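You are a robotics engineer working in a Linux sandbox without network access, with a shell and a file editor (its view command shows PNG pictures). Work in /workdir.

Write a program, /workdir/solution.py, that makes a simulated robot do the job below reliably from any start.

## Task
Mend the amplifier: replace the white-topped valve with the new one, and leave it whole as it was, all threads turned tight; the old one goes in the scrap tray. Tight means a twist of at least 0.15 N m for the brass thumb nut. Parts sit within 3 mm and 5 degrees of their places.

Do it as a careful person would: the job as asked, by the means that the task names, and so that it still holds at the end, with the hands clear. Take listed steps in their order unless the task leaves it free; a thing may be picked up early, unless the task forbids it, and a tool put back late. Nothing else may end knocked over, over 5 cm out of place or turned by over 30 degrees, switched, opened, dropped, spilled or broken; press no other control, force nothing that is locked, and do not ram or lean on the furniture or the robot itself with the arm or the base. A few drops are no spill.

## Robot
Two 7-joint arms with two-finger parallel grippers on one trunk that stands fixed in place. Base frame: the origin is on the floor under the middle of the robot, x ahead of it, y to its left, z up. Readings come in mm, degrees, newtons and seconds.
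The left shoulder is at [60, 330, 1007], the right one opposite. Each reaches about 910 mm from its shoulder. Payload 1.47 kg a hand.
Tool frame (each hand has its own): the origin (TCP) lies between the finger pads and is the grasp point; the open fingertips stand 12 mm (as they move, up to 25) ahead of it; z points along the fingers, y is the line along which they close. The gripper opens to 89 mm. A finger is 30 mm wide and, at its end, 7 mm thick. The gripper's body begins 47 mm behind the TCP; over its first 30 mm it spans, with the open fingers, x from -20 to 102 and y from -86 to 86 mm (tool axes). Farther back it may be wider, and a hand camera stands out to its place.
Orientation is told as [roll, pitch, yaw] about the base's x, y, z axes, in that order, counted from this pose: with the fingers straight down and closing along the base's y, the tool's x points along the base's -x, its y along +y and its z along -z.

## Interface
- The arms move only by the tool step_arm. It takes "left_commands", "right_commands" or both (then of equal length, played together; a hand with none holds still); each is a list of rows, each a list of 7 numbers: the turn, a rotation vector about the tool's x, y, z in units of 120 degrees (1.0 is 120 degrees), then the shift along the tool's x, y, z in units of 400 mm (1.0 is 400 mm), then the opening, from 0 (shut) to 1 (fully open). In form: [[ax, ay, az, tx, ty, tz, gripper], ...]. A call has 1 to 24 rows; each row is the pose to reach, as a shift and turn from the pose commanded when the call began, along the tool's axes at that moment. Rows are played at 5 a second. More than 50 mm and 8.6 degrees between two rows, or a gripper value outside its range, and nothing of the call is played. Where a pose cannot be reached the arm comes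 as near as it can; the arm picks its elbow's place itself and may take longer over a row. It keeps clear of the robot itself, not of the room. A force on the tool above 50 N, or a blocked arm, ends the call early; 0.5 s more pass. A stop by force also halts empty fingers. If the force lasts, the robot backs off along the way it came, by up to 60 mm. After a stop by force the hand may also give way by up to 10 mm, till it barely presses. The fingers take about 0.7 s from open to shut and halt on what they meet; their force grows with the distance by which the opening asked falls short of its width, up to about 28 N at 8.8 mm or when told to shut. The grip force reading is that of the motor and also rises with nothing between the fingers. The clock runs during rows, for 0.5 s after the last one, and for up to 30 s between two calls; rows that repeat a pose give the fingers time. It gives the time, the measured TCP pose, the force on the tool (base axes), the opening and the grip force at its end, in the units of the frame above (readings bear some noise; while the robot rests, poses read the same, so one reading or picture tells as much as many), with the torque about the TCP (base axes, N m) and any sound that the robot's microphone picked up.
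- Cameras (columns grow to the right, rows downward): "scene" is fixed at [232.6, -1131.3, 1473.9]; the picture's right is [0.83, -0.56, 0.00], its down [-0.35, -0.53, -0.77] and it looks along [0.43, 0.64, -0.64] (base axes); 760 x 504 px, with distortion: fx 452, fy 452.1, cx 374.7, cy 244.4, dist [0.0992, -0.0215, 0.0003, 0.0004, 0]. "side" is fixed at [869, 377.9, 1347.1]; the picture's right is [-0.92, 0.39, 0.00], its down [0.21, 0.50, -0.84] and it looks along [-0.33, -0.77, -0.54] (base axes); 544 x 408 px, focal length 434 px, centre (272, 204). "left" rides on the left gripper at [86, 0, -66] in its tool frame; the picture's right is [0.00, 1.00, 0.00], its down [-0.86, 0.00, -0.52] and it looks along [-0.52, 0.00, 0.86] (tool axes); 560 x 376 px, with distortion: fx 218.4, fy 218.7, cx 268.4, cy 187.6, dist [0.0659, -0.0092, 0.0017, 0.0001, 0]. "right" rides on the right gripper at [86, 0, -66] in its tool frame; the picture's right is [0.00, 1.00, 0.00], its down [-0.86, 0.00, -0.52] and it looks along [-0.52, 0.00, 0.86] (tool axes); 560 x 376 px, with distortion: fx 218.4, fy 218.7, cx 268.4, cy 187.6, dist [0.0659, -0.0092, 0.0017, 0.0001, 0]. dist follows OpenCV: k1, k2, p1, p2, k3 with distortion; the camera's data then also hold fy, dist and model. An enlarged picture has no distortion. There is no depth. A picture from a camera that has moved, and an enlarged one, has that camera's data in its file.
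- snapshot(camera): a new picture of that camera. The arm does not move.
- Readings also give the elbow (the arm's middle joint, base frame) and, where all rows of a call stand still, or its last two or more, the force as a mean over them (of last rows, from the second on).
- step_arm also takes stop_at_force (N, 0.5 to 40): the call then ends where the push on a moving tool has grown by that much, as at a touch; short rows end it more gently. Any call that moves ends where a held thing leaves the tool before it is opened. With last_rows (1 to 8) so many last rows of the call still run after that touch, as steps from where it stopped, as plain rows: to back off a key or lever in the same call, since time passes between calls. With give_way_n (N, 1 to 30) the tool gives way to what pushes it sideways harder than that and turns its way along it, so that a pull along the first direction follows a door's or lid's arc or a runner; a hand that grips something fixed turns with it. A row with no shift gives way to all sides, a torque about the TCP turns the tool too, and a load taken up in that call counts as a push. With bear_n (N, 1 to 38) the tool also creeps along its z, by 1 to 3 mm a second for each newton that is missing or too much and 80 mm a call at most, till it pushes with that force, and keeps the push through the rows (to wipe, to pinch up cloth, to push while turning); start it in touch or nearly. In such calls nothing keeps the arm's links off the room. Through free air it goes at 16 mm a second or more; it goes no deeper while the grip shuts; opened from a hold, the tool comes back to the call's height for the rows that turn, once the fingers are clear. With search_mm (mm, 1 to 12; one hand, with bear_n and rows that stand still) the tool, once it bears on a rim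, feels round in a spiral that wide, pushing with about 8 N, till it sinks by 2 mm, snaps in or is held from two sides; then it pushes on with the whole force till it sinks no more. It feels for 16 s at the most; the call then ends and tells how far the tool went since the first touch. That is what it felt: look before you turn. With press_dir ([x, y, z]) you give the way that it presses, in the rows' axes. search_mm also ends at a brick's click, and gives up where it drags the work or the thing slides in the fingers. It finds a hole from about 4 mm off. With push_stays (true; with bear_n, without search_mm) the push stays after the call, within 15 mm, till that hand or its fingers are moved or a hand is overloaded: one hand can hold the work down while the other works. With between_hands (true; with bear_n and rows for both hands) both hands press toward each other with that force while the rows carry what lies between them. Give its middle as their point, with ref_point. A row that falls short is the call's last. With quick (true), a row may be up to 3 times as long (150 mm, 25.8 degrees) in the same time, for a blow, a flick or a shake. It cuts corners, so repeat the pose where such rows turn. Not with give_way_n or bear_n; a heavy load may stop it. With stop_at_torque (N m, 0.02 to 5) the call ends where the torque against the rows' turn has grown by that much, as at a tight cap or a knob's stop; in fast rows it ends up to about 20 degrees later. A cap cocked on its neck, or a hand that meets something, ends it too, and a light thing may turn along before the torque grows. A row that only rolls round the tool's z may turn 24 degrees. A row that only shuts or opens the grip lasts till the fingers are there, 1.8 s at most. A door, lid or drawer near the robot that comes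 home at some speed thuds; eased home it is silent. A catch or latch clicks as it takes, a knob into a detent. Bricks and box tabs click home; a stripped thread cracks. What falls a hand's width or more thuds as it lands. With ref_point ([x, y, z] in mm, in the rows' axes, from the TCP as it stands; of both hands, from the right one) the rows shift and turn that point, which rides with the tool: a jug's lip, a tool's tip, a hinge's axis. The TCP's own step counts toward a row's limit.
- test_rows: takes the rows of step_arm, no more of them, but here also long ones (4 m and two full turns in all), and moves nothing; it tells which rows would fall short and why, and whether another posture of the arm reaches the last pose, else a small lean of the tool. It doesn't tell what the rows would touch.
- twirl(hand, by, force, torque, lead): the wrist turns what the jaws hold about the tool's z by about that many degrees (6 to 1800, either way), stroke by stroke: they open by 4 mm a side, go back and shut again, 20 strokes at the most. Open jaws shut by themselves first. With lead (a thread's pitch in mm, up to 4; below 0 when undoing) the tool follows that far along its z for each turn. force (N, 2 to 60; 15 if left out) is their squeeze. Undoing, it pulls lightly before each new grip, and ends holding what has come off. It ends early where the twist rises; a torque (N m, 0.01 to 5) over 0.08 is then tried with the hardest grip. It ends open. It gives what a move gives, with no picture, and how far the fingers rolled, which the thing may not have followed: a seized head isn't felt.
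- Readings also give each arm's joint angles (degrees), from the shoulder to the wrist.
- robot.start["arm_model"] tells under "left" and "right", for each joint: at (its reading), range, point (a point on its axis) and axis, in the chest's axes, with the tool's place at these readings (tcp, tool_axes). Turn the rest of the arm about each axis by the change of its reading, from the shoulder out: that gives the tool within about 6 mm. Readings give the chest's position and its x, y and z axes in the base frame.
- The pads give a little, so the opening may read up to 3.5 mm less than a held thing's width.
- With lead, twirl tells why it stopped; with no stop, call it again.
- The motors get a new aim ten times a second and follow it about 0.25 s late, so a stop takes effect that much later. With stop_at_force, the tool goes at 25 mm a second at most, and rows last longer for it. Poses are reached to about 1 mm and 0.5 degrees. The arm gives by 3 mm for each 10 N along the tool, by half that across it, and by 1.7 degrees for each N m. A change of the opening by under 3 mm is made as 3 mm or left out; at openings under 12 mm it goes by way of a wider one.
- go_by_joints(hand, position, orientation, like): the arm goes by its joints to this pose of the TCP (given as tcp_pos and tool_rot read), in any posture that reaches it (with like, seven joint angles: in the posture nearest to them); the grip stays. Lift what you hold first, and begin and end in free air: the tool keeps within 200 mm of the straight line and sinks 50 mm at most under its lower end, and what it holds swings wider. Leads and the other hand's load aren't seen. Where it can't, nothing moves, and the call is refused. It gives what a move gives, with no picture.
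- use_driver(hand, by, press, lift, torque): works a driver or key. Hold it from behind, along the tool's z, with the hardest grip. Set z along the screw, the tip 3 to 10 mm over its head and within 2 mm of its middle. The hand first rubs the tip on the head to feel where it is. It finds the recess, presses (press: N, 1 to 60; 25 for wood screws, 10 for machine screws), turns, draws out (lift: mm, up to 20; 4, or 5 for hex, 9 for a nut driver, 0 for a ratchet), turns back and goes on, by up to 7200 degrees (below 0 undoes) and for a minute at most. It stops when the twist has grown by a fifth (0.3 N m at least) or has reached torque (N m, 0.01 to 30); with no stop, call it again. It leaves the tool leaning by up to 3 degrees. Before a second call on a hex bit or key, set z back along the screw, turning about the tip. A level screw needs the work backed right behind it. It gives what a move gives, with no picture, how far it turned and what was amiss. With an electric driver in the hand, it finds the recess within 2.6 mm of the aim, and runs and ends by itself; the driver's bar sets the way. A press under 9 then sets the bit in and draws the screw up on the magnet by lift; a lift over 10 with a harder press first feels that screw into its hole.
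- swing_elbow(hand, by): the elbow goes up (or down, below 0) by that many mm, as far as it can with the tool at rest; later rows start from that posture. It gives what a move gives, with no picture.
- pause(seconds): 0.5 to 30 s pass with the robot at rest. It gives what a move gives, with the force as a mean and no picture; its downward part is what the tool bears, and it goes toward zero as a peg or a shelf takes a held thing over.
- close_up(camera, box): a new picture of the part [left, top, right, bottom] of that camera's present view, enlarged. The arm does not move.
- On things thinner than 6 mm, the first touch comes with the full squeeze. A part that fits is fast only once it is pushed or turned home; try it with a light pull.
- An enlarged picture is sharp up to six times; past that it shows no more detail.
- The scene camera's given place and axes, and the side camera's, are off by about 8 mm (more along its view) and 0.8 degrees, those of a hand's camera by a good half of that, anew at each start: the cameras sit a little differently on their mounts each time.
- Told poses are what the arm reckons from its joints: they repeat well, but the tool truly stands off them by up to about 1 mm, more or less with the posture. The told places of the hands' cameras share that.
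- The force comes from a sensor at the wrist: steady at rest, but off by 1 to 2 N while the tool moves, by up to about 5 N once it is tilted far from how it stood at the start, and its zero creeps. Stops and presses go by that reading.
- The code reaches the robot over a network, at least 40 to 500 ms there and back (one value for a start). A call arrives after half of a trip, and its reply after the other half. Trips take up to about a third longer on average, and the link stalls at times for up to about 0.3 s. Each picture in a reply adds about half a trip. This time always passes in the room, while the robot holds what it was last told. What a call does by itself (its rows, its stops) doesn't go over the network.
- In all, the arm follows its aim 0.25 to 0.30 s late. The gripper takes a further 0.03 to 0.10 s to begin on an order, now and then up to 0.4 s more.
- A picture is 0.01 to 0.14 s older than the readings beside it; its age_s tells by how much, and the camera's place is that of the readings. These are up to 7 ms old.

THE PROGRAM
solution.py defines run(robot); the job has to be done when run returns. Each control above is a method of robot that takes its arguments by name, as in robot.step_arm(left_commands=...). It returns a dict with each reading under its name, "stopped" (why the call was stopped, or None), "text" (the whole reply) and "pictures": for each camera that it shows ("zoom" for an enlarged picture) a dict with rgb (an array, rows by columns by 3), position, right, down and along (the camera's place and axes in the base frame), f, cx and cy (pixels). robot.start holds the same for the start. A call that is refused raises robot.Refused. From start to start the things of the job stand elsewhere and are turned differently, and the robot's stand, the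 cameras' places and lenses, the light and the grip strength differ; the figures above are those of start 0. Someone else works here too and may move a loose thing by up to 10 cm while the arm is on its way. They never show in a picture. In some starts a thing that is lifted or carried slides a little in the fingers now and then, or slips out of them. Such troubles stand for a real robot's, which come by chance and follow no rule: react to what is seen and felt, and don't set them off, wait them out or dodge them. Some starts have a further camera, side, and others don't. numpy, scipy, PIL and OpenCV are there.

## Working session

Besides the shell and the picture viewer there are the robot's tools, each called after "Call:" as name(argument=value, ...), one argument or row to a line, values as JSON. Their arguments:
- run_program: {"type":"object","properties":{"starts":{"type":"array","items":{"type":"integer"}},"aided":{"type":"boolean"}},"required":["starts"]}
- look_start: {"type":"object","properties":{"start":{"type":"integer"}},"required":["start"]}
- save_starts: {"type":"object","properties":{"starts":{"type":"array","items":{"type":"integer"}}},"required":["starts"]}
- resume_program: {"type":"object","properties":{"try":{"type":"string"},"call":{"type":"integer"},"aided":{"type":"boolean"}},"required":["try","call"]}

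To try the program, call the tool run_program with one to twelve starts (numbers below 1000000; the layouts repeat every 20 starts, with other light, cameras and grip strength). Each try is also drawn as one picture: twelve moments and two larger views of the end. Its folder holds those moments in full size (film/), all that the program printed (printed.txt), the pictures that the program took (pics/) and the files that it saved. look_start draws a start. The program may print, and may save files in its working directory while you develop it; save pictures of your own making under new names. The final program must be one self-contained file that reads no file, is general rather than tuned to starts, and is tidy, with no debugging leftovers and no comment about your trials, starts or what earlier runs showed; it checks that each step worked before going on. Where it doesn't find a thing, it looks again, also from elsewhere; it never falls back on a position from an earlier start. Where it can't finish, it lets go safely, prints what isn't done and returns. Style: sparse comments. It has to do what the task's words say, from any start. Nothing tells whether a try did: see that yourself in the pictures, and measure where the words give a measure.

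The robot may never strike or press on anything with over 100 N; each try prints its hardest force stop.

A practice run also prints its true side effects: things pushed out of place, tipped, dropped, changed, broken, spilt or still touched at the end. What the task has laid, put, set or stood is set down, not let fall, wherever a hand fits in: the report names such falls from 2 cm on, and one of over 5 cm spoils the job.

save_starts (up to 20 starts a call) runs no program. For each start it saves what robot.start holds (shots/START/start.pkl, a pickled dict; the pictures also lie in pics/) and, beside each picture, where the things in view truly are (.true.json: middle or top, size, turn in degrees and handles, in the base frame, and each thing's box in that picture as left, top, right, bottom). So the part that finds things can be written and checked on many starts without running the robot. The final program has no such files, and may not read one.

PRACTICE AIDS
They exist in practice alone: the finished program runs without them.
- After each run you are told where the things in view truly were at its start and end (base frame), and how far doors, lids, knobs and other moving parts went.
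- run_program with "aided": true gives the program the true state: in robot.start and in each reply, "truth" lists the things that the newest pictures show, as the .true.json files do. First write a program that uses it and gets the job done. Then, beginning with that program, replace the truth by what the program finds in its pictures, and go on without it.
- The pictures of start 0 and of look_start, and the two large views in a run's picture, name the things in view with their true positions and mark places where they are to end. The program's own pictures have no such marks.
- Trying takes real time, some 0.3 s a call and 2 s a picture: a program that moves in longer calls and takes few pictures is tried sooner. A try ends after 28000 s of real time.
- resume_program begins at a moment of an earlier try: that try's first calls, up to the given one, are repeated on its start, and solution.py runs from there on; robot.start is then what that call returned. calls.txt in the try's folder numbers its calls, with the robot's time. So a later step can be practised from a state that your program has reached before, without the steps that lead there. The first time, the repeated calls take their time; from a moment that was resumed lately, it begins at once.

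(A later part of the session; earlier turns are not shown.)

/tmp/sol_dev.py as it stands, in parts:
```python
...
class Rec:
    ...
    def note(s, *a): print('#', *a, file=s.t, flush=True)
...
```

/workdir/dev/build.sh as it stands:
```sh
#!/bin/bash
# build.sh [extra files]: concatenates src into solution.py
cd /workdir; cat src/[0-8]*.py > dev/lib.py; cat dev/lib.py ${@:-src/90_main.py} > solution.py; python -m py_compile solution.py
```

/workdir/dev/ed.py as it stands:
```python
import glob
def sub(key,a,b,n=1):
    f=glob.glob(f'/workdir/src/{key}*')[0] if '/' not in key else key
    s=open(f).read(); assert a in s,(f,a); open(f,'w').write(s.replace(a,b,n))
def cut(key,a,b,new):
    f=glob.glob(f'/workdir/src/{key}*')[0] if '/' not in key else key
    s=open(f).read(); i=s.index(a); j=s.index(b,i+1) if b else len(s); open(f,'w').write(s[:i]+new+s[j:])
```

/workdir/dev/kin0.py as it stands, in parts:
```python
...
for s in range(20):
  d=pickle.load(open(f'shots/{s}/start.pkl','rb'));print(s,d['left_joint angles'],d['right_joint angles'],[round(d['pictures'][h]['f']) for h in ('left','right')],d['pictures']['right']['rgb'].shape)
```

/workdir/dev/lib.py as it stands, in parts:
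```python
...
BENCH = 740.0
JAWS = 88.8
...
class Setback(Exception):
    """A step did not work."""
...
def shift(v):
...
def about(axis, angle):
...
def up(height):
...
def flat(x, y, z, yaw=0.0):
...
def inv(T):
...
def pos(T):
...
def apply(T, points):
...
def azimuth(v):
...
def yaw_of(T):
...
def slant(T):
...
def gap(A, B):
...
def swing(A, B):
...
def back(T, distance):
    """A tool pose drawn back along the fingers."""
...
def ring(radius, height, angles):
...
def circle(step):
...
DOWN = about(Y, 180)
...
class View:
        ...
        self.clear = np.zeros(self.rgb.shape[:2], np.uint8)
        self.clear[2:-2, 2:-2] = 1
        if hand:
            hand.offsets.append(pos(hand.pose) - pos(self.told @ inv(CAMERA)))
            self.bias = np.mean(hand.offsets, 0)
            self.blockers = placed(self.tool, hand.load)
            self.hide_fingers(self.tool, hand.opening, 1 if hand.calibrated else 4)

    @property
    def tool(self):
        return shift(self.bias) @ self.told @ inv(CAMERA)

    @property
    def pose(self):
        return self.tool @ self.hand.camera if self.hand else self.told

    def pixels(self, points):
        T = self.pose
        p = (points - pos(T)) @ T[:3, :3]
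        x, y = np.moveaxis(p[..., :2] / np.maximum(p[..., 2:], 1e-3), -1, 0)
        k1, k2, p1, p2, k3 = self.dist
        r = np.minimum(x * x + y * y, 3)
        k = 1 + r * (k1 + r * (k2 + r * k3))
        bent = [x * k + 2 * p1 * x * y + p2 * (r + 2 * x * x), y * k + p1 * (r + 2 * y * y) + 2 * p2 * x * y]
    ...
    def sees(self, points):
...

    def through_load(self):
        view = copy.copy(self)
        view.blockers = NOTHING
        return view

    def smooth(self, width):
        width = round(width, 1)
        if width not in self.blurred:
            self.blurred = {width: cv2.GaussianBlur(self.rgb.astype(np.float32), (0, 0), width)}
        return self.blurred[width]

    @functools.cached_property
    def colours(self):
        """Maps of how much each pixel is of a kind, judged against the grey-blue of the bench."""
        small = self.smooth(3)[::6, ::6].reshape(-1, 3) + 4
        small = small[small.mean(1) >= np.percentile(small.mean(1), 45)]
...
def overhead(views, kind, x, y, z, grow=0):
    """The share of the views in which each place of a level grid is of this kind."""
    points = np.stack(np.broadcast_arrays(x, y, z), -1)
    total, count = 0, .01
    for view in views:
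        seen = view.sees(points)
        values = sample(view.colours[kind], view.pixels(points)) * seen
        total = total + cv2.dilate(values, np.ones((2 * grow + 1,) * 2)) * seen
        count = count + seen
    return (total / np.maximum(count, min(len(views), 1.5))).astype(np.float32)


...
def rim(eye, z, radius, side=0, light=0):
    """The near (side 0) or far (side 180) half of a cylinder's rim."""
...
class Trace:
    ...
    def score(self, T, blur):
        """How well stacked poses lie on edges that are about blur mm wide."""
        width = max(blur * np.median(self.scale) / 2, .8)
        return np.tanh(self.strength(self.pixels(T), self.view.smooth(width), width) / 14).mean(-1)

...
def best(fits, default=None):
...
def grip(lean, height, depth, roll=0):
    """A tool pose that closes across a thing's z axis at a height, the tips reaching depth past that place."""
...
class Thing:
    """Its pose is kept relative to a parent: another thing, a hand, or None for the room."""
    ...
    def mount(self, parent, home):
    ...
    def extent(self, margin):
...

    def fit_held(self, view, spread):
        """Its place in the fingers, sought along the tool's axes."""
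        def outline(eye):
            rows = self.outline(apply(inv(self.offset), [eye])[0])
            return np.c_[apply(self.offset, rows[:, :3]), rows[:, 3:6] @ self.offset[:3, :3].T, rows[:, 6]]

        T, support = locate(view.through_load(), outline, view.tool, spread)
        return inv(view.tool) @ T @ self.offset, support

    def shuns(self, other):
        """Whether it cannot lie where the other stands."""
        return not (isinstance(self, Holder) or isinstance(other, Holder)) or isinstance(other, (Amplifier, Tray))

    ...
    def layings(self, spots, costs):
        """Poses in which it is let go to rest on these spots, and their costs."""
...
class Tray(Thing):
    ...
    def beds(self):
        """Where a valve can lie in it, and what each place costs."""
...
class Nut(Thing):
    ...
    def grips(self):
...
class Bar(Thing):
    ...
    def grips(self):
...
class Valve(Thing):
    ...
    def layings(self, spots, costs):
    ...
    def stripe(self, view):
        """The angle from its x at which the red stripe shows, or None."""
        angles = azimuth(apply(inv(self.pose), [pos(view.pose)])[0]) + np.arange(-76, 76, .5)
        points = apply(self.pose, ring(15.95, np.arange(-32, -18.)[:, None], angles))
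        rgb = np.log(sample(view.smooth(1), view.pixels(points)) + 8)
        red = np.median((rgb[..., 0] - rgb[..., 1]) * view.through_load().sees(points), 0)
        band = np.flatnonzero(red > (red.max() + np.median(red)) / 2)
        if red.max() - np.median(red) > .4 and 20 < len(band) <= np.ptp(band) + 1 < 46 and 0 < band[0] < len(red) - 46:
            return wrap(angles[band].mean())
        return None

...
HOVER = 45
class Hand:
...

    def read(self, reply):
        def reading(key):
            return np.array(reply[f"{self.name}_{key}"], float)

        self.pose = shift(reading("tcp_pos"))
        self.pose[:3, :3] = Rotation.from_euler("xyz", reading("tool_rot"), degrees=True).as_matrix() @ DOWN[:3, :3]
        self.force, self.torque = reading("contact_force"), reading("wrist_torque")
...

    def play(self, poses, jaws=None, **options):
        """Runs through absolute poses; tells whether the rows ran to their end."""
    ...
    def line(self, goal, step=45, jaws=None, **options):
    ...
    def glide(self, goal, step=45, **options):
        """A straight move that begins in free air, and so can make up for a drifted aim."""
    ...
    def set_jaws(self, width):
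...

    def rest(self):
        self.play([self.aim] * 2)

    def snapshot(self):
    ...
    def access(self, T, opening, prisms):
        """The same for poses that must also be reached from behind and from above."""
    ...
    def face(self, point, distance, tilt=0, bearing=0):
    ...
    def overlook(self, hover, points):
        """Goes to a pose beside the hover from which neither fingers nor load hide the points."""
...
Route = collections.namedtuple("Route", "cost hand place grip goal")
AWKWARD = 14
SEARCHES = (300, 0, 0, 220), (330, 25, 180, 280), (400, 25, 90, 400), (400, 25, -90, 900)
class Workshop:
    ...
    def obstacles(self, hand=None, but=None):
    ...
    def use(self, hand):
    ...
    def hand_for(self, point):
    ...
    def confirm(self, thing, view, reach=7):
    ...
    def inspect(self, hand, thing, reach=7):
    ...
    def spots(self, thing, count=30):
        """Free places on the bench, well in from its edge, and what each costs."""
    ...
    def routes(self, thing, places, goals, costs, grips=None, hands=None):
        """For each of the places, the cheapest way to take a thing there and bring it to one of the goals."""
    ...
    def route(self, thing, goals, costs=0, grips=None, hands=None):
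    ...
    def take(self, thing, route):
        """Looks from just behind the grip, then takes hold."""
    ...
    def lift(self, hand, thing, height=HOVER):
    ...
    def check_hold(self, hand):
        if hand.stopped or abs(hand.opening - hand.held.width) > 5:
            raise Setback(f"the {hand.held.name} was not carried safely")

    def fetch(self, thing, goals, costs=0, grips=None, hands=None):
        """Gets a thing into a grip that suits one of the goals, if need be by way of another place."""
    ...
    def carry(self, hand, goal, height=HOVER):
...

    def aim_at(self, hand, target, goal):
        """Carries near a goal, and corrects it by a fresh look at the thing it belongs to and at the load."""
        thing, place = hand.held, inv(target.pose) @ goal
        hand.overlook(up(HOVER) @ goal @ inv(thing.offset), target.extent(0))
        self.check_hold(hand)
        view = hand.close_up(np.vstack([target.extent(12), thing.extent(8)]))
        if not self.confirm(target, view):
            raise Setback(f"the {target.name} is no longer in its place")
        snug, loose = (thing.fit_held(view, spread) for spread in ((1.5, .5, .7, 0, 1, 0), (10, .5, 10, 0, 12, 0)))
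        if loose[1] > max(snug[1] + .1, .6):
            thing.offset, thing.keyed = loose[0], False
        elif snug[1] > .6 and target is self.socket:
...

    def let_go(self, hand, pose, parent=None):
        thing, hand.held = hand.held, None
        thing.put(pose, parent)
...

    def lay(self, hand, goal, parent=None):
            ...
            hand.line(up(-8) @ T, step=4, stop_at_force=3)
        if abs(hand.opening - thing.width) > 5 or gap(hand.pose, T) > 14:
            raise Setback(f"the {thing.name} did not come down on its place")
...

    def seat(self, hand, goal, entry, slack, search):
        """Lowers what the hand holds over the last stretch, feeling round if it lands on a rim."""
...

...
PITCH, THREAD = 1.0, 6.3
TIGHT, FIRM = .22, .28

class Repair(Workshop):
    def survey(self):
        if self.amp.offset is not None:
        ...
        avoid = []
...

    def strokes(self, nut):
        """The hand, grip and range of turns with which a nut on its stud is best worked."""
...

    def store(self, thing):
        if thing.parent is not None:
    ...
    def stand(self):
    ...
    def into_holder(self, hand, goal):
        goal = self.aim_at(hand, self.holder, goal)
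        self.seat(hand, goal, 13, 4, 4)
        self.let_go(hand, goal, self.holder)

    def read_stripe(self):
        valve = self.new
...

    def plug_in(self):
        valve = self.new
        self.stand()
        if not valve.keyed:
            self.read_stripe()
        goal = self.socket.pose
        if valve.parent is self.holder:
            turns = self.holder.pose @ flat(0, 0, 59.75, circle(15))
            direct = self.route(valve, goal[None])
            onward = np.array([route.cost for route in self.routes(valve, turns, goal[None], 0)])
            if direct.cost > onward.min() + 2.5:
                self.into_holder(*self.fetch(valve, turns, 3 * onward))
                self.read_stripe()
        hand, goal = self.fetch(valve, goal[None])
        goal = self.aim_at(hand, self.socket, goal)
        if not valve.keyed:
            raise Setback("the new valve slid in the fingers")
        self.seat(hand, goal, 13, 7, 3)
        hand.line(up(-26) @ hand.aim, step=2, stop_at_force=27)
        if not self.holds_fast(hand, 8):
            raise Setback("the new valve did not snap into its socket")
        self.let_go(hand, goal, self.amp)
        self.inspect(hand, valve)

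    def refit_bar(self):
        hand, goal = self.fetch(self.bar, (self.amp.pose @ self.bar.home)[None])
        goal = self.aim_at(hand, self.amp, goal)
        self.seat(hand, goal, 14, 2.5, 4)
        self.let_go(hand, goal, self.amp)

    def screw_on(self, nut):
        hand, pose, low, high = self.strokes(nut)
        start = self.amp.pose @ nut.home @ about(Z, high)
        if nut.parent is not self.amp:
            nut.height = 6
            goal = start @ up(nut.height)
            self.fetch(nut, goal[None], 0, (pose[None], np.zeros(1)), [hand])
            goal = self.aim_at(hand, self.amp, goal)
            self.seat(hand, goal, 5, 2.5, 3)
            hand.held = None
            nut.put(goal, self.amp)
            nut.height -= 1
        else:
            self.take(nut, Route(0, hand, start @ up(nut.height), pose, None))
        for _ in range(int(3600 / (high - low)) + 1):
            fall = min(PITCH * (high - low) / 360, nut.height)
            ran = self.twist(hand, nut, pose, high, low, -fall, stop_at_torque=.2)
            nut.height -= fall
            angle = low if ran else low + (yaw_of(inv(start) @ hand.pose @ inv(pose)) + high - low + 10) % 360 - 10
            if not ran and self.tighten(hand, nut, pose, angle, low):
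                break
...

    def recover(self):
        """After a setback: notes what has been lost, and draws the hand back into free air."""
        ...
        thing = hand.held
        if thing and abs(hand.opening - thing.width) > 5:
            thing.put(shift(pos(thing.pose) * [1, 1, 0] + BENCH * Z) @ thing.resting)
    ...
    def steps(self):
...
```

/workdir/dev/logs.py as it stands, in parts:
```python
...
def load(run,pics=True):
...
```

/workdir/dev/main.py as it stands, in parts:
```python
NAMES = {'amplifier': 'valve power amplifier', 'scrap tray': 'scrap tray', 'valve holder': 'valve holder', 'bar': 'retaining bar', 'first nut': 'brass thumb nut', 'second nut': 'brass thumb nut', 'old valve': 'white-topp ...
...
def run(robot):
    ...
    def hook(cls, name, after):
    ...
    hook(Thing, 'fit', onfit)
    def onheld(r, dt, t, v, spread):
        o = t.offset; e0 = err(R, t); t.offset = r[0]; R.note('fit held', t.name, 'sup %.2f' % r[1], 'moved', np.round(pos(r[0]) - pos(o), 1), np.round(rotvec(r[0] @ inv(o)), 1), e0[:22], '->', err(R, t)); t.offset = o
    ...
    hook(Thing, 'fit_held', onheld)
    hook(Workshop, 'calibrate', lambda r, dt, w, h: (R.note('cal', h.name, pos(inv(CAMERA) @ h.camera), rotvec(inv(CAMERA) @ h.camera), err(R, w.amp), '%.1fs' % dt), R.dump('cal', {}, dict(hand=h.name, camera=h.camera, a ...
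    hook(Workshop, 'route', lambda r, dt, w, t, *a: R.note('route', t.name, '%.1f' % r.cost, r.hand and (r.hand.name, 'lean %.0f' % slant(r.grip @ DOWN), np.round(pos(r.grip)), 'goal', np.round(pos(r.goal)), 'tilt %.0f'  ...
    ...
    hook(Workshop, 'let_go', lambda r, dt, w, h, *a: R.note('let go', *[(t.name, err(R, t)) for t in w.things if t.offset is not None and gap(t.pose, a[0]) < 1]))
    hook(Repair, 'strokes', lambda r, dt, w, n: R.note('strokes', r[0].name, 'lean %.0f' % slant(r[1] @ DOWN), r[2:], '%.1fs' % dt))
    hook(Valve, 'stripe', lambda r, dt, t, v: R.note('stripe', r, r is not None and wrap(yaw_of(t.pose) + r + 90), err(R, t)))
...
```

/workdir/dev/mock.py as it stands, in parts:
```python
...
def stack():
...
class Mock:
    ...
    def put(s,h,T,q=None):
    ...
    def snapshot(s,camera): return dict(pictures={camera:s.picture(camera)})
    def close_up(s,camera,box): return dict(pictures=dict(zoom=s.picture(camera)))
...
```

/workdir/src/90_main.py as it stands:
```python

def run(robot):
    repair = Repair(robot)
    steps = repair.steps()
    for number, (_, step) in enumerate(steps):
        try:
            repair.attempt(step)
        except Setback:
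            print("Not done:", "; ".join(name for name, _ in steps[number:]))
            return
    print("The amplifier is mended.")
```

View /workdir/dev/a.png

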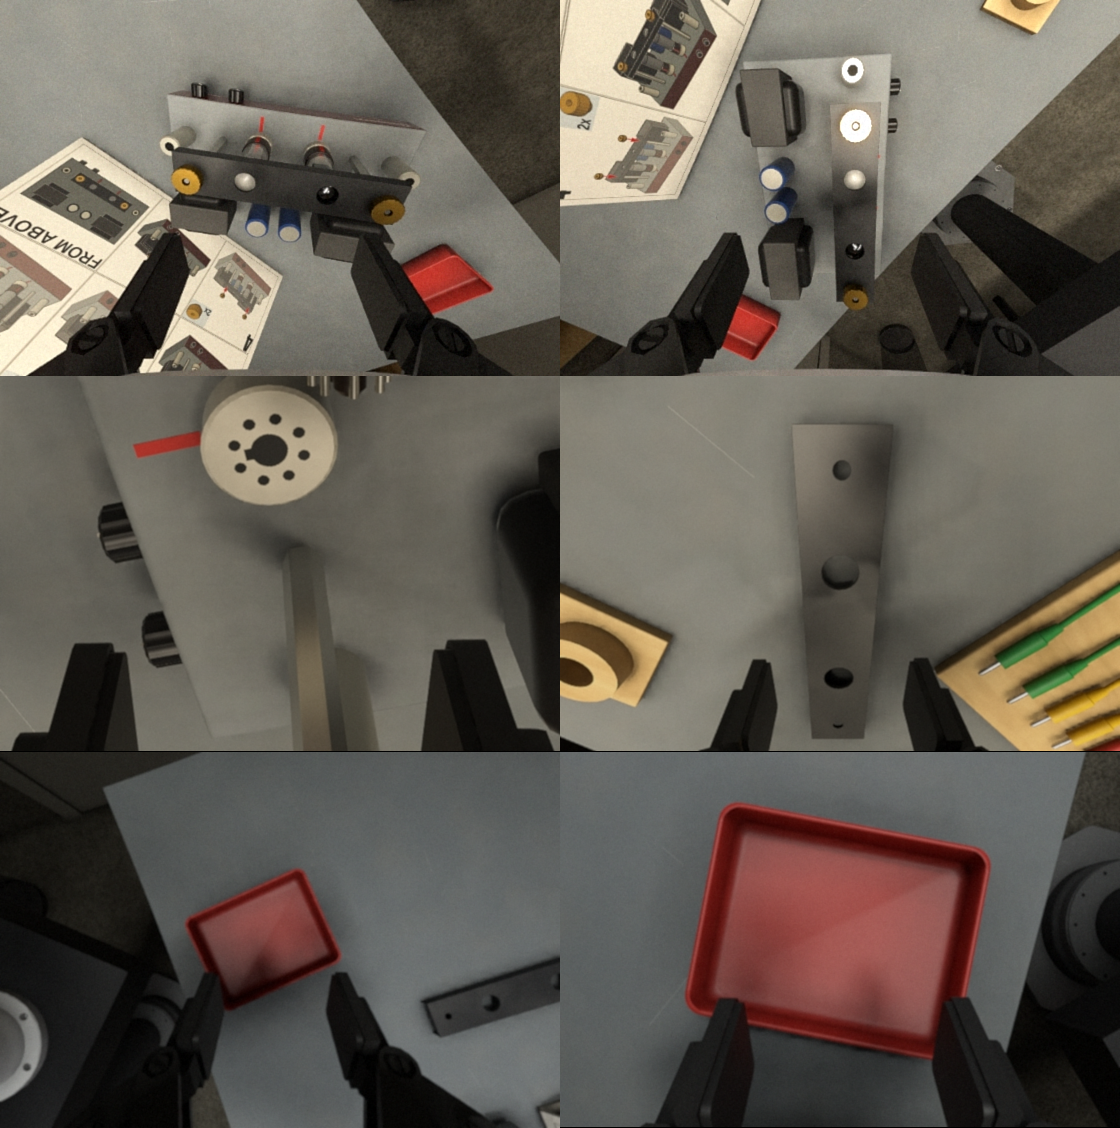

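```bash
cd /workdir; for r in runs/015_start{6,9,10,12,16,17}; do grep "fit held" $r/trace.txt | sed -E 's/# fit held //; s/ yaw [^ ]* / /; s/\] y -> /] -> /; s/moved //; s/ +/ /g' | awk 'NR%2==1{a=$0; split(a,x,"sup "); s=substr(x[2],1,4)} NR%2==0{print s, $0}' | cut -c1-130; done | sort -k2,3 | head -60
```

```text
0.32 bar sup 0.60 [ 1.3 0.3 -0.7] [-0. 4.5 -0. ] err [-0.4 0.5 0.5] -> err [ 0. -1.1 1.4] tilt 4.5/2
0.41 bar sup 0.78 [1. 0.1 4.1] [ 0. -0.5 -0. ] err [-0.1 1.1 3.2] -> err [-0.4 0.2 -0.9] tilt 0.6/0
0.47 bar sup 0.56 [-0.4 -0. 2.3] [ 0. -0. -0.] err [-0.1 1.1 2.2] -> err [-0.3 1.4 -0.1] tilt 0.1/0
0.78 bar sup 0.77 [-0.5 0.3 0.8] [ 0. -0.7 -0. ] err [-0.2 0.7 -0.2] -> err [-0.2 0. -1. ] tilt 0.6/0
0.83 bar sup 0.82 [-0.2 0. 0. ] [-0. -0.3 0. ] err [-0.2 -0.7 -0.4] -> err [-0.3 -0.4 -0.4] tilt 0.3/0
0.38 first nut sup 0.51 [-2.1 0.1 3.3] [0. 1.1 0. ] err [ 0.2 -0.4 1.1] -> err [ 0.4 -2.2 -2.5] tilt 1.2/1
0.52 first nut sup 0.51 [-1.4 0.1 1.3] [-0. 1.2 -0. ] err [ 0.6 -0.4 -0.8] -> err [ 1.6 -1.5 -2.1] tilt 1.4/0
0.59 first nut sup 0.59 [-0.5 -0. 0.5] [-0. 0.7 0. ] err [-0.5 -0.5 -0.2] -> err [-0.1 -0.9 -0.7] tilt 0.6/1
0.64 first nut sup 0.69 [-3.4 0. 2.8] [ 0. -4.5 0. ] err [ 0.3 -0.9 0.1] -> err [ 1.7 -3.4 -2.7] tilt 4.6/1
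0.95 first nut sup 0.94 [-1.6 0.3 1.7] [ 0. -0.2 -0. ] err [ 0.6 -0.3 -0.5] -> err [ 1.7 -1.4 -2.2] tilt 0.1/2
0.54 new valve sup 0.75 [ 6.9 0.2 -7.6] [-0. 3.9 0. ] err [-0.8 -2. 0.5] -> err [1.1 2.1 9.8] tilt 4.0/6
0.55 new valve sup 0.74 [-1.4 -0.1 1.7] [-0. -4.7 0. ] err [0. 0.3 0.4] -> err [-1.1 2.2 0.6] yaw -147.3/-29.0 tilt 4.7/1
0.61 new valve sup 0.91 [-4.2 0.4 7. ] [0. 2.6 0. ] err [ 1.9 -1.2 9. ] -> err [-0.6 -2.1 1.3] tilt 2.5/2
0.68 new valve sup 0.86 [-3.2 0.2 5.7] [ 0. 0.5 -0. ] err [ 0.3 -0.7 4.9] -> err [-0.2 -2.1 -1.5] tilt 0.8/1
0.71 new valve sup 0.87 [0. 0. 4.2] [ 0. -10.6 0. ] err [-0.2 1.1 0.6] -> err [ 0.4 -0.5 -3.1] tilt 10.5/1
0.74 new valve sup 0.74 [-0.8 0.3 0.5] [-0. -0.1 0. ] err [-0.5 -0.2 1.8] -> err [-0.3 -0.4 0.9] tilt 0.2/1
0.80 new valve sup 0.78 [ 0.2 -0. -0.2] [-0. -0.8 0. ] err [-0.5 -0.2 0.8] -> err [-0.4 0.2 0.8] tilt 0.5/0
0.81 new valve sup 0.78 [-3.2 0.1 1.1] [-0. -3.5 -0. ] err [ 0.5 -0.1 0.6] -> err [ 0.1 -0.3 -2.8] tilt 3.7/0
0.81 new valve sup 0.90 [-1.1 -0.2 6. ] [-0. -9.2 0. ] err [-0.3 0.9 0. ] -> err [ 0.1 -0.5 -5.9] tilt 9.2/1
0.82 new valve sup 0.83 [ 2.2 -0.1 -3.4] [ 0. -5.7 0. ] err [-1.4 0.1 0.2] -> err [-4.6 -2.2 1. ] tilt 5.6/1
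0.82 new valve sup 0.84 [-0.2 0.1 -0.1] [ 0. 0.1 -0. ] err [-0.5 -0.8 0.2] -> err [-0.4 -1.1 0.2] tilt 0.3/0
0.84 new valve sup 0.79 [-0.1 -0. 0.4] [0. 1. 0.] err [-0.8 1.4 0.4] -> err [-0.5 1.4 0.2] tilt 1.0/0
0.89 new valve sup 0.90 [ 0.1 -0.3 -0.4] [-0. 0.4 0. ] err [-0. -0.3 0.2] -> err [-0.3 -0.2 0.6] tilt 0.5/0
0.90 new valve sup 0.90 [-1.4 0.3 8.5] [-0. 3.1 -0. ] err [ 1.7 -0.5 -3. ] -> err [ 5.1 -1.7 -10.7] tilt 3.2/11
0.91 new valve sup 0.90 [-1.3 -0.2 1.1] [ 0. 0.6 -0. ] err [ 0.2 0.2 -0.3] -> err [-0.2 -0.8 -1.6] tilt 0.6/0
0.92 new valve sup 0.95 [ 0.2 0.2 -0.2] [-0. 1. -0.] err [ 0.4 -1.3 -0.8] -> err [ 0.5 -1.1 -0.7] tilt 1.0/0
0.96 new valve sup 0.97 [ 0.6 0.3 -1.6] [-0. -0.2 0. ] err [ 0.5 -0.3 0.1] -> err [ 0.2 -0.9 1.7] tilt 0.2/0
0.97 new valve sup 0.97 [-0.3 0.5 -0.1] [0. 0.5 0. ] err [0.7 0.7 0.2] -> err [0.3 1.1 0.2] yaw -115.8/-117.0 tilt 0.6/0
0.70 old valve sup 0.76 [-1.9 0.4 -4.9] [ 0. -9.6 0. ] err [ 0.8 -1.1 0.9] -> err [-0. 1.5 5.4] tilt 71.7/62
0.71 old valve sup 0.74 [-2.1 -0.2 -4.2] [ 0. -9.1 -0. ] err [0.4 0.1 0.4] -> err [-1.1 1.4 4.7] yaw -136.6/103.0 tilt 71.1/62
0.77 old valve sup 0.74 [-2.1 -0.1 -4.5] [ 0. -8.9 -0. ] err [-1.4 0.4 0.4] -> err [-3.6 1.1 4.8] tilt 71.1/62
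0.82 old valve sup 0.77 [ 2.6 -0.1 2.7] [-0. -3.5 -0. ] err [ 0.3 -0.5 1.4] -> err [-0.4 -0.2 -2.3] tilt 65.4/60
0.89 old valve sup 0.81 [-2. 0. 9.2] [ 0. -6.2 -0. ] err [ 0.3 -0.3 0.2] -> err [ 4.2 4.9 -6.5] tilt 68.3/62
0.89 old valve sup 0.84 [2.8 0.3 8.5] [ 0. -10.8 0. ] err [ 0.1 -0.4 0. ] -> err [ 4.7 -0.5 -7.5] tilt 80.8/70
0.56 second nut sup 0.61 [-4. 0. 3.] [ 0. -5.4 0. ] err [ 0.1 0.4 -0.5] -> err [ 2.4 -2. -3.6] tilt 5.4/0
0.60 second nut sup 0.61 [-0.5 -0. -0.1] [-0. 0.6 0. ] err [-0.1 -0.3 -0.5] -> err [ 0.4 -0.7 -0.4] tilt 0.5/1
0.66 second nut sup 0.68 [-2.3 0.2 1.4] [-0. -0.1 0. ] err [0.1 0.6 0.2] -> err [ 2. -0.8 -1.2] yaw -130.2/132.0 tilt 0.0/0
0.72 second nut sup 0.71 [-0.8 0.2 0.4] [-0. 0.8 0. ] err [-0.1 0.2 -0.6] -> err [ 0.8 -0.2 -1. ] tilt 1.2/0
0.73 second nut sup 0.74 [-0.8 -0.1 0.6] [0. 0.2 0. ] err [ 0.1 -0.3 -0.4] -> err [ 0.5 -1. -1. ] tilt 0.5/1
```

```bash
cd /workdir; python - <<'E'
import sys; sys.path.insert(0,'dev')
from logs import *
for run in ('013_start3','015_start9','015_start10','015_start12','015_start6'):
    for n,nm,k,o,st,tag in load(run,False):
        if 'search_mm' in k and st[1:3]!=['seat','plug_in']: print(run,n,st[2],'|',o['stopped'],'|',[l[:230] for l in o['text'].split('\n') if 'went' in l or 'command' in l][:1])
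E
grep -h "fit old valve reach 20" runs/015*/trace.txt | cut -c1-130
```

```text
013_start3 243 screw_on | stopped in row 2 (right hand): it sank and bears again, or is held from two sides; the commanded pose is now the measured one | ['the right tool went since the first touch: [-1.5, -0.4, -4.1]']
013_start3 290 screw_on | stopped in row 2 (right hand): it sank and bears again, or is held from two sides; the commanded pose is now the measured one | ['the right tool went since the first touch: [-0.3, 0.1, -0.6]']
015_start9 300 screw_on | stopped in row 2 (right hand): it sank and bears again, or is held from two sides; the commanded pose is now the measured one | ['the right tool went since the first touch: [-1.1, -0.2, -4.5]']
015_start10 257 screw_on | stopped in row 2 (right hand): it sank and bears again, or is held from two sides; the commanded pose is now the measured one | ['the right tool went since the first touch: [-0.4, 0.0, -0.5]']
015_start12 283 refit_bar | None | ['the left tool went since the first touch: [-1.6, 0.5, -1.4]']
# fit old valve reach 20 sup 0.69 moved [11.3 -7.7  0.3] err [ 2.5 -1.3  0.6] yaw 69.1/60.0 tilt 91.3/91 0.6s
# fit old valve reach 20 sup 0.80 moved [ 8.8 -5.6  0.2] err [ 1.3 -1.1  0.5] yaw 25.8/-148.0 tilt 91.3/92 0.8s
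# fit old valve reach 20 sup 0.88 moved [ 0.9 10.   0.2] err [-1.6 -0.9  0.5] yaw 142.4/-32.0 tilt 91.3/92 0.5s
# fit old valve reach 20 sup 0.95 moved [ 4.4 -4.7  0.1] err [-1.8  0.3  0.4] yaw 62.7/54.0 tilt 91.3/91 0.5s
# fit old valve reach 20 sup 0.75 moved [ 4.8 -4.8  0.2] err [-2.7  2.5  0.5] yaw 43.5/37.0 tilt 91.3/91 0.6s
# fit old valve reach 20 sup 0.78 moved [11.2  7.3  0.2] err [4.1 0.3 0.5] yaw 85.5/90.0 tilt 91.3/92 0.6s
```

```bash
cd /workdir; python - <<'E'
import sys; sys.path.insert(0,'dev')
from ed import *
cut('30','    def through_load','    def smooth','')
sub('30','''    def smooth(self, width):
        width = round(width, 1)
        if width not in self.blurred:
            self.blurred = {width: cv2.GaussianBlur(self.rgb.astype(np.float32), (0, 0), width)}
        return self.blurred[width]
''','''    def smooth(self, width):
        return cv2.GaussianBlur(self.rgb.astype(np.float32), (0, 0), width)

    def lifted(self, width):
        """The smoothed picture with its shadows lifted, to find edges in."""
        width = round(width, 1)
        if width not in self.blurred:
            self.blurred = {width: 18 * np.sqrt(self.smooth(width) + 4)}
        return self.blurred[width]
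''')
sub('32','self.view.smooth(width)','self.view.lifted(width)',9)
cut('40','    def fit_held','    def shuns','')
sub('40','view.through_load().sees(points)','view.sees(points)')
sub('50','''    def rest(self):
        self.play([self.aim] * 2)
''','''    def press(self, force, rows, **options):
        """Bears straight down; gives how far the hand sank."""
        before = pos(self.pose)[2]
        self.play([self.aim] * rows, bear_n=force, press_dir=(-self.aim[2, :3]).tolist(), **options)
        return before - pos(self.pose)[2]
''')
cut('60','    def aim_at','    def let_go','''    def aim_at(self, hand, target, goal):
        """Carries over a goal, corrected by a fresh look at the thing it belongs to."""
        place = inv(target.pose) @ goal
        hand.overlook(up(HOVER) @ goal @ inv(hand.held.offset), target.extent(0))
        self.check_hold(hand)
        if not self.inspect(hand, target):
            raise Setback(f"the {target.name} is no longer in its place")
        self.carry(hand, target.pose @ place)
        return target.pose @ place

''')
cut('60','    def seat',None,'''    def touch(self, hand, goal, entry):
        """Lowers what the hand holds until it meets something, at most entry above the goal."""
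        T = goal @ inv(hand.held.offset)
        if hand.glide(up(entry + SLIDE + 6) @ T, step=10) and hand.play([hand.aim]):
            hand.glide(up(-7) @ T, step=4, stop_at_force=4)
        if not hand.stopped or not hand.holds or hand.above(goal) > entry + SLIDE + 4:
            hand.held.sure = False
            raise Setback(f"the {hand.held.name} did not meet its place")

    def seat(self, hand, goal, entry, search):
        """Lowers what the hand holds into its place, feeling round if it lands on a rim."""
        self.touch(hand, goal, entry)
        if hand.above(goal) > entry / 2:
            hand.press(6, 2, search_mm=search)
            if not hand.holds or hand.above(goal) > entry / 2 + SLIDE * ("it sank" in hand.stopped):
                hand.held.sure = False
                raise Setback(f"the {hand.held.name} did not go into its place")
''')
sub('60','AWKWARD = 14','AWKWARD, SLIDE = 14, 5')
sub('60','if hand.stopped or abs(hand.opening - hand.held.width) > 5:','if hand.stopped or not hand.holds:')
sub('60','if abs(hand.opening - thing.width) > 5 or gap','if not hand.holds or gap')
sub('50','''    def read(self, reply):''','''    @property
    def holds(self):
        return abs(self.opening - self.held.width) < 5

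    def above(self, goal):
        return pos(self.pose @ self.held.offset)[2] - pos(goal)[2]

    def read(self, reply):''')

cut('70','class Repair','    def survey','''class Wrench:
    """A hand that works a nut on its stud, within a range of angles."""

    def __init__(self, hand, nut, stud, grip, low, high):
        self.hand, self.nut, self.stud, self.grip, self.low, self.high = hand, nut, stud, grip, low, high
        self.angle = None

    def place(self, angle, rise=0.):
        return self.stud() @ up(self.nut.height + rise) @ about(Z, angle)

    def twist(self, end, lead=0., jaws=None, **options):
        """Turns to an angle, following a thread of this lead; tells whether it got there."""
        hand, start = self.hand, self.angle
        angles = np.linspace(start, end, int(abs(end - start) / (23 if slant(self.grip @ DOWN) < .01 else 8)) + 2)
        heights = np.clip(self.nut.height + lead * (angles - start) / 360, 0, THREAD)
        ran = hand.play(self.place(angles, heights - self.nut.height) @ self.grip, jaws, **options)
        if not ran:
            middle = (start + end) / 2
            end = middle + yaw_of(inv(self.place(middle)) @ hand.pose @ inv(self.grip))
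        self.angle, self.nut.height = end, np.clip(self.nut.height + lead * (end - start) / 360, 0, THREAD)
        return ran

    def regrip(self, angle):
        hand = self.hand
        self.twist(self.angle, jaws=self.nut.gape)
        self.twist(angle)
        if gap(hand.pose, hand.aim) > 1.5:
            hand.glide(hand.aim)
        hand.set_jaws(0)
        if hand.stopped or abs(hand.opening - self.nut.width) > 3.5:
            self.nut.sure = False
            raise Setback(f"the fingers missed the {self.nut.name}")

    def undo(self):
        """Turns until a light pull lifts the nut."""
        hand = self.hand
        for _ in range(int(3600 / (self.high - self.low)) + 1):
            self.twist(self.high, PITCH)
            if self.nut.height > THREAD - 1 and hand.line(up(8) @ hand.aim, step=2, stop_at_force=4):
                return
            self.regrip(self.low)
        raise Setback(f"the {self.nut.name} does not come off")

    def do_up(self):
        for _ in range(int(3600 / (self.high - self.low)) + 1):
            if not self.twist(self.low, PITCH, stop_at_torque=.2) and self.tighten() > TIGHT:
                self.nut.height = 0
                return
            self.regrip(self.high)
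        raise Setback(f"the {self.nut.name} does not get tight")

    def tighten(self):
        """Turns on in small steps; gives the greatest torque felt."""
        most = self.hand.torque[2]
        for _ in range(12):
            if most > FIRM or self.angle - 3 < self.low:
                break
            self.twist(self.angle - 3)
            most = max(most, self.hand.torque[2])
        return most


class Repair(Workshop):
''')
cut('70','    def strokes','    def store','''    def wrench(self, nut):
        """The hand, grip and range of turns with which a nut on its stud is best worked."""
        def stud():
            return self.amp.pose @ nut.home

        prisms, options, spins = self.obstacles(but=nut), [], np.arange(0, 720, 4.)
        for hand in self.hands:
            for pose, extra in zip(*nut.grips()):
                cost = hand.access(stud() @ about(Z, spins) @ pose, nut.gape, prisms)
                for fine, run in itertools.groupby(range(len(spins)), lambda i: cost[i] < np.inf):
                    run = list(run)[:80]
                    if fine and len(run) > 8:
                        total = 200 / len(run) + extra + np.mean(cost[run]) + 2 * (not hand.calibrated)
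                        options.append((Wrench(hand, nut, stud, pose, spins[run[1]], spins[run[-2]]), -total))
        if not options:
            raise Setback(f"no hand can turn the {nut.name}")
        return best(options)[0]

    def grasp(self, wrench, angle):
        wrench.angle = angle
        self.take(wrench.nut, Route(0, wrench.hand, wrench.place(angle), wrench.grip, None))

    def unscrew(self, nut):
        if nut.parent is self.amp:
            wrench = self.wrench(nut)
            self.grasp(wrench, wrench.low)
            wrench.undo()
            nut.put(wrench.hand.pose @ inv(wrench.grip))
            self.lift(wrench.hand, nut, HOVER - 15)
        self.store(nut)

''')
sub('70','self.seat(hand, goal, 13, 4, 4)','self.seat(hand, goal, 13, 5)')
sub('70','self.seat(hand, goal, 14, 2.5, 4)','self.seat(hand, goal, 14, 4)')
cut('70','    def read_stripe','    def plug_in','''    def read_stripe(self, bearings):
        """Looks at the upright new valve from these sides, and again from where its stripe is, to key it."""
        valve = self.new
        hand = self.hand_for(pos(valve.pose))
        self.use(hand)

        def look(bearing):
            if not hand.face(apply(valve.pose, [[0, 0, -5]])[0], 165, 40, bearing):
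                return None
            view = hand.close_up(valve.extent(12))
            if not self.confirm(valve, view):
                raise Setback("the new valve does not stand where it was put")
            angle = valve.stripe(view)
            if angle is None:
                return None
            valve.put(valve.pose @ about(Z, angle), valve.parent)
            return azimuth(apply(inv(valve.pose), [pos(view.pose)])[0])

        for bearing in bearings:
            obliquity = look(bearing)
            if obliquity is not None:
                if abs(obliquity) > 30:
                    look(yaw_of(valve.pose))
                valve.keyed = True
                return True
        return False

    def key_in_holder(self):
        outward = azimuth(pos(self.holder.pose) - self.working.chain.shoulder)
        if not self.read_stripe(outward + np.array([-110, 0, 110, 180, -55, 55])):
            raise Setback("the stripe on the new valve was not seen")

''')
cut('70','    def plug_in','    def refit_bar','''    def plug_in(self):
        valve = self.new
        self.stand()
        if not valve.keyed:
            self.key_in_holder()
        goal = self.socket.pose
        if valve.parent is self.holder:
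            turns = self.holder.pose @ flat(0, 0, 59.75, circle(15))
            direct = self.route(valve, goal[None])
            onward = np.array([route.cost for route in self.routes(valve, turns, goal[None], 0)])
            if direct.cost > onward.min() + 2.5:
                self.into_holder(*self.fetch(valve, turns, 3 * onward))
                self.key_in_holder()
        hand, goal = self.fetch(valve, goal[None])
        goal = self.aim_at(hand, self.socket, goal)
        self.press_home(hand, goal)
        self.let_go(hand, goal, self.amp)
        self.read_stripe(yaw_of(goal) + np.array([0, -35, 35]))
        if swing(valve.pose, goal) > 3.5:
            raise Setback("the new valve sits askew")

    def press_home(self, hand, goal):
        """Tries round the goal until the pins give under a light push, then pushes until they snap in."""
        for nudge in np.vstack([[0, 0, 0], ring(2.2, 0, circle(60))]):
            self.touch(hand, shift(nudge) @ goal, 13)
            entered = hand.press(10, 5) > 1.5 or hand.above(goal) < 7.5
            if entered:
                hand.press(30, 10, give_way_n=2)
            snapped = "snap" in hand.text
            hand.press(1, 5)
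            if snapped:
                return
            if entered:
                break
        self.new.keyed = False
        raise Setback("the new valve did not snap into its socket")

''')
cut('70','    def screw_on','    def recover','''    def screw_on(self, nut):
        wrench = self.wrench(nut)
        hand = wrench.hand
        if nut.parent is self.amp:
            self.grasp(wrench, wrench.high)
        else:
            nut.height, wrench.angle = 6, wrench.high
            goal = wrench.place(wrench.high)
            self.fetch(nut, goal[None], 0, (wrench.grip[None], np.zeros(1)), [hand])
            goal = self.aim_at(hand, self.amp, goal)
            self.seat(hand, goal, 5, 3)
            slid, hand.held = hand.above(goal) > 2, None
            nut.put(goal, self.amp)
            if slid:
                wrench.regrip(wrench.high)
            nut.height -= 1
        wrench.do_up()
        self.let_go(hand, wrench.place(0), self.amp, nut)

''')
sub('60','''    def let_go(self, hand, pose, parent=None):
        thing, hand.held = hand.held, None''','''    def let_go(self, hand, pose, parent=None, thing=None):
        thing, hand.held = thing or hand.held, None''')
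sub('70','if thing and abs(hand.opening - thing.width) > 5:','if thing and not hand.holds:')
cut('dev/main.py','    def onheld','    hook(Workshop, \'calibrate\'','')
sub('dev/main.py',"""hook(Repair, 'strokes', lambda r, dt, w, n: R.note('strokes', r[0].name, 'lean %.0f' % slant(r[1] @ DOWN), r[2:], '%.1fs' % dt))""","""hook(Repair, 'wrench', lambda r, dt, w, n: R.note('wrench', r.hand.name, 'lean %.0f' % slant(r.grip @ DOWN), r.low, r.high, '%.1fs' % dt))""")
E
cat dev/mock.py
```

```text
"""kinematic mock: checks logic and planning, not vision"""
import sys,time,pickle,traceback; sys.path.insert(0,'/workdir/dev')
import numpy as np, lib as L; from lib import *
LAY=pickle.load(open('/workdir/dev/lay2.pkl','rb'))
def stack():
    f=sys._getframe(1); o=[]
    while f: o.append(f.f_code.co_name); f=f.f_back
    return o
class Mock:
    class Refused(Exception): pass
    def __init__(s,n):
        s.start=pickle.load(open(f'/workdir/shots/{n%20}/start.pkl','rb')); s.o={k:v for k,v in s.start.items() if k!='pictures'}; s.n=0; s.turned=0; s.hook=lambda *a:None; s.log=[]
    def put(s,h,T,q=None):
        H=s.H[h]
        if q is None:
            q,c=H.chain.solve(T[None]); q=q[0]
            if c[0]==np.inf: s.log.append('unreach@'+'<'.join(stack()[4:7]))
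        s.o[h+'_tcp_pos']=pos(T).tolist(); s.o[h+'_tool_rot']=Rotation.from_matrix((T@DOWN)[:3,:3]).as_euler('xyz',degrees=True).tolist(); s.o[h+'_joint angles']=list(q); s.T[h]=T
    def go_by_joints(s,hand,position,orientation,like):
        T=shift(position); T[:3,:3]=Rotation.from_euler('xyz',orientation,degrees=True).as_matrix()@DOWN[:3,:3]; s.put(hand,T,like); s.n+=1
        return s.reply(hand,None)
    def reply(s,h,stopped):
        return dict(s.o,stopped=s.hook(s,h,stack()) or stopped,text='')
    def step_arm(s,**k):
        h='left' if 'left_commands' in k else 'right'; rows=np.array(k[h+'_commands']); st=stack(); s.n+=1; stopped=None
        d=np.diff(np.vstack([np.zeros(7),rows]),axis=0)
        assert len(rows)<=24 and np.linalg.norm(d[:,3:6],axis=1).max()*400<=50 and rows[:,6].max()<=1, st
        for a,b in zip(np.vstack([np.zeros(7),rows]),rows):
            v=rotvec(inv(turn(a[:3]*120))@turn(b[:3]*120)); assert np.linalg.norm(v)<=8.6 or (np.linalg.norm(v[:2])<.7 and abs(v[2])<=24),(v,st)
        r=rows[-1]; T=s.T[h]@shift(r[3:6]*400)@turn(r[:3]*120); s.o[h+'_wrist_torque']=[0,0,.3*('tighten' in st)]
        if 'stop_at_force' in k:
            if 'holds_fast' in st:
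                s.turned+=1
                if 'unscrew' not in st or s.turned%3: T,stopped=s.T[h],'force'
            elif 'lay' in st: T,stopped=up(8)@T,'force'
            elif 'seat' in st: T,stopped=up(7)@T,'force'
            elif 'take' not in st: T,stopped=s.T[h],'force'
        if 'stop_at_torque' in k and min(n.height for n in s.w.nuts if gap(n.pose,T)<60)<.3: stopped='torque'; T=s.T[h]@shift(rows[2,3:6]*400)@turn(rows[2,:3]*120)
        s.put(h,T)
        if r[6]>0: s.o[h+'_opening']=r[6]*JAWS
        elif s.H[h].jaws>0: s.o[h+'_opening']=min((t for t in s.w.things if hasattr(t,'width') and t.offset is not None),key=lambda t:gap(t.pose@up(10*isinstance(t,Nut)),T@up(15))).width
        return s.reply(h,stopped)
    def picture(s,c):
        p=dict(s.start['pictures'][c]); p['rgb']=p['rgb']*0; s.n+=1
        if c in s.T:
            C=s.T[c]@CAMERA; p.update(position=pos(C),right=C[:3,0],down=C[:3,1],along=C[:3,2])
        return p
    def snapshot(s,camera): return dict(pictures={camera:s.picture(camera)})
    def close_up(s,camera,box): return dict(pictures=dict(zoom=s.picture(camera)))
real_seek,real_over=L.seek,L.overhead
def setup(n):
    R=Mock(n); w=Repair(R); R.w=w; R.H={h.name:h for h in w.hands}; R.T={h.name:h.pose for h in w.hands}; l=LAY[n%20]
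    F=lambda p,d=0:flat(p[0],p[1],BENCH,p[2]+d)
    R.true={w.amp:F(l['amp'],-90),w.tray:F(l['tray'],90),w.holder:F(l['holder']),w.new:F(l['new'],-90)@w.new.resting}
    def seek(views,patches,yaws,*a,**k):
        for t,T in R.true.items():
            if t.patches is patches: return flat(*pos(T)[:2],BENCH,azimuth(T[:3,2]) if isinstance(t,Valve) else yaw_of(T)),.9
        return real_seek(views,patches,yaws,*a,**k)
    L.seek=seek; L.overhead=lambda views,*a,**k:real_over([v for v in views if v.rgb.any()],*a,**k)
    def fit(t,v,reach):
        if t in R.true and t.parent is None:
            return (R.true[t],.9) if gap(R.true[t],t.pose)<reach+8 else (t.pose,.1)
        return t.pose,.9
    Thing.fit=fit; Thing.fit_held=lambda t,v,s:(t.offset,.9); Valve.stripe=lambda t,v:0. if t.keyed or abs(wrap(yaw_of(t.pose)-yaw_of(w.amp.pose)))<5 or getattr(t,'seen',0) else setattr(t,'seen',1) or 37.*n%360
    def cal(s,h,*a):
        h.set_jaws(JAWS); p=apply(s.amp.pose,[[0,0,110]])[0]
        assert sum(h.face(p,230,25,azimuth(p-h.chain.shoulder)+d) for d in(-120,-40,40,120))>2
        h.calibrated=s.amp.sure=True; s.amp.put(R.true[s.amp])
    Workshop.calibrate=cal; Repair.whiteness=lambda s,k:k[1,3]
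    lift=Workshop.lift
    def lift2(h,t,*a): R.true.pop(t,None); R.log.append('%s%s%.0f'%(t.name[0],h.name[0].upper(),slant(inv(inv(t.pose)@h.pose)@DOWN))); lift(w,h,t,*a)
    w.lift=lift2
    return R,w
def go(n,prep=None):
    R,w=setup(n); t0=time.time()
    if prep: prep(R,w)
    try:
        for name,step in w.steps(): w.attempt(step)
        res='ok'
    except Setback as e: res='FAILED %s: %s'%(name,e)
    except Exception: res='CRASH '+name+traceback.format_exc()[-700:]
    print(n,res,R.n,'calls %.0fs'%(time.time()-t0),*R.log,flush=True)
if __name__=='__main__':
    for n in sys.argv[1:] or range(20): go(int(n))
```

```bash
cd /workdir; python - <<'E'
import sys; sys.path.insert(0,'dev')
from ed import *
m='dev/mock.py'
sub(m,"if 'holds_fast' in st:","if 'undo' in st:")
sub(m,"elif 'seat' in st:","elif 'touch' in st:")
sub(m,"text='')","text='heard: snap' if 'press_home' in stack() else '')")
sub(m," Thing.fit_held=lambda t,v,s:(t.offset,.9);","")
E
cat > dev/x_drop.py <<'E'

def RESUME(repair, R):
    rng = np.random.default_rng(int(R.start['left_joint angles'][0] * 100) % 1000)
    def drop(thing):
        hand = repair.working
        hand.line(up(rng.uniform(-15, 10)) @ hand.aim)
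        T = thing.pose; hand.held = None
        hand.set_jaws(thing.gape + 10); R.pause(seconds=2)
        hand.glide(back(hand.pose, 60)); hand.set_jaws(JAWS)
        thing.offset = thing.parent = None
        R.tag = 'dropped ' + thing.name; R.note('dropped', thing.name, pos(T))
        p = pos(T) * [1, 1, 0] + (BENCH + 50) * Z
        for side in (-120, 0, 120, 180):
            if hand.face(p, 300, 30, azimuth(p - hand.chain.shoulder) + side): hand.snapshot()
        c = [t for t in R.truth if t['name'] == NAMES[thing.name]]
        print('DROP', thing.name, *[(np.round(apply(inv(repair.amp.pose), [t['centre']])[0]).tolist(), t['tilt'], t['yaw']) for t in c])
        R.note('dropped end'); R.tag = ''
        return c
    def nut(n):
        w = repair.wrench(n); repair.grasp(w, w.low); w.undo(); n.put(w.hand.pose @ inv(w.grip)); repair.lift(w.hand, n, HOVER - 15)
        if DROPNUT(n, repair): drop(n)
        else: repair.store(n)
    def bar():
        b = repair.bar
        repair.fetch(b, *b.layings(*repair.spots(b))); c = drop(b)
        if c and abs(c[0]['centre'][2] - 884) < 2: b.mount(repair.amp, b.home); repair.store(b)
        elif c and c[0]['centre'][2] > 830: raise Setback('bar askew')
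    def valve():
        v = repair.old; beds, costs = repair.tray.beds()
        repair.fetch(v, *v.layings(repair.tray.pose @ beds, costs)); drop(v)
    s = repair.steps()
    repair.steps = lambda: s[:2] + [('n1', lambda: nut(repair.nuts[0])), ('n2', lambda: nut(repair.nuts[1])), ('bar', bar), ('valve', valve)]
DROPNUT = lambda n, r: True
TRIES = 1
E
dev/build.sh dev/rec.py dev/main.py dev/x_drop.py; (python dev/mock.py 3 & python dev/mock.py 12; wait) 2>&1 | cut -c1-600
```

```text
Setback: there is no room on the bench for the bar
Setback: there is no room on the bench for the bar
Setback: there is no room on the bench for the bar
Setback: there is no room on the bench for the bar
Setback: there is no room on the bench for the bar
12 FAILED take off the bar: there is no room on the bench for the bar 138 calls 16s unreach@cal<use<survey fL0 sL0
3 ok 309 calls 27s unreach@cal<use<survey fR0 sR0 bR0 oR20 nR35 nR0 bR0 sR0 fR0
```

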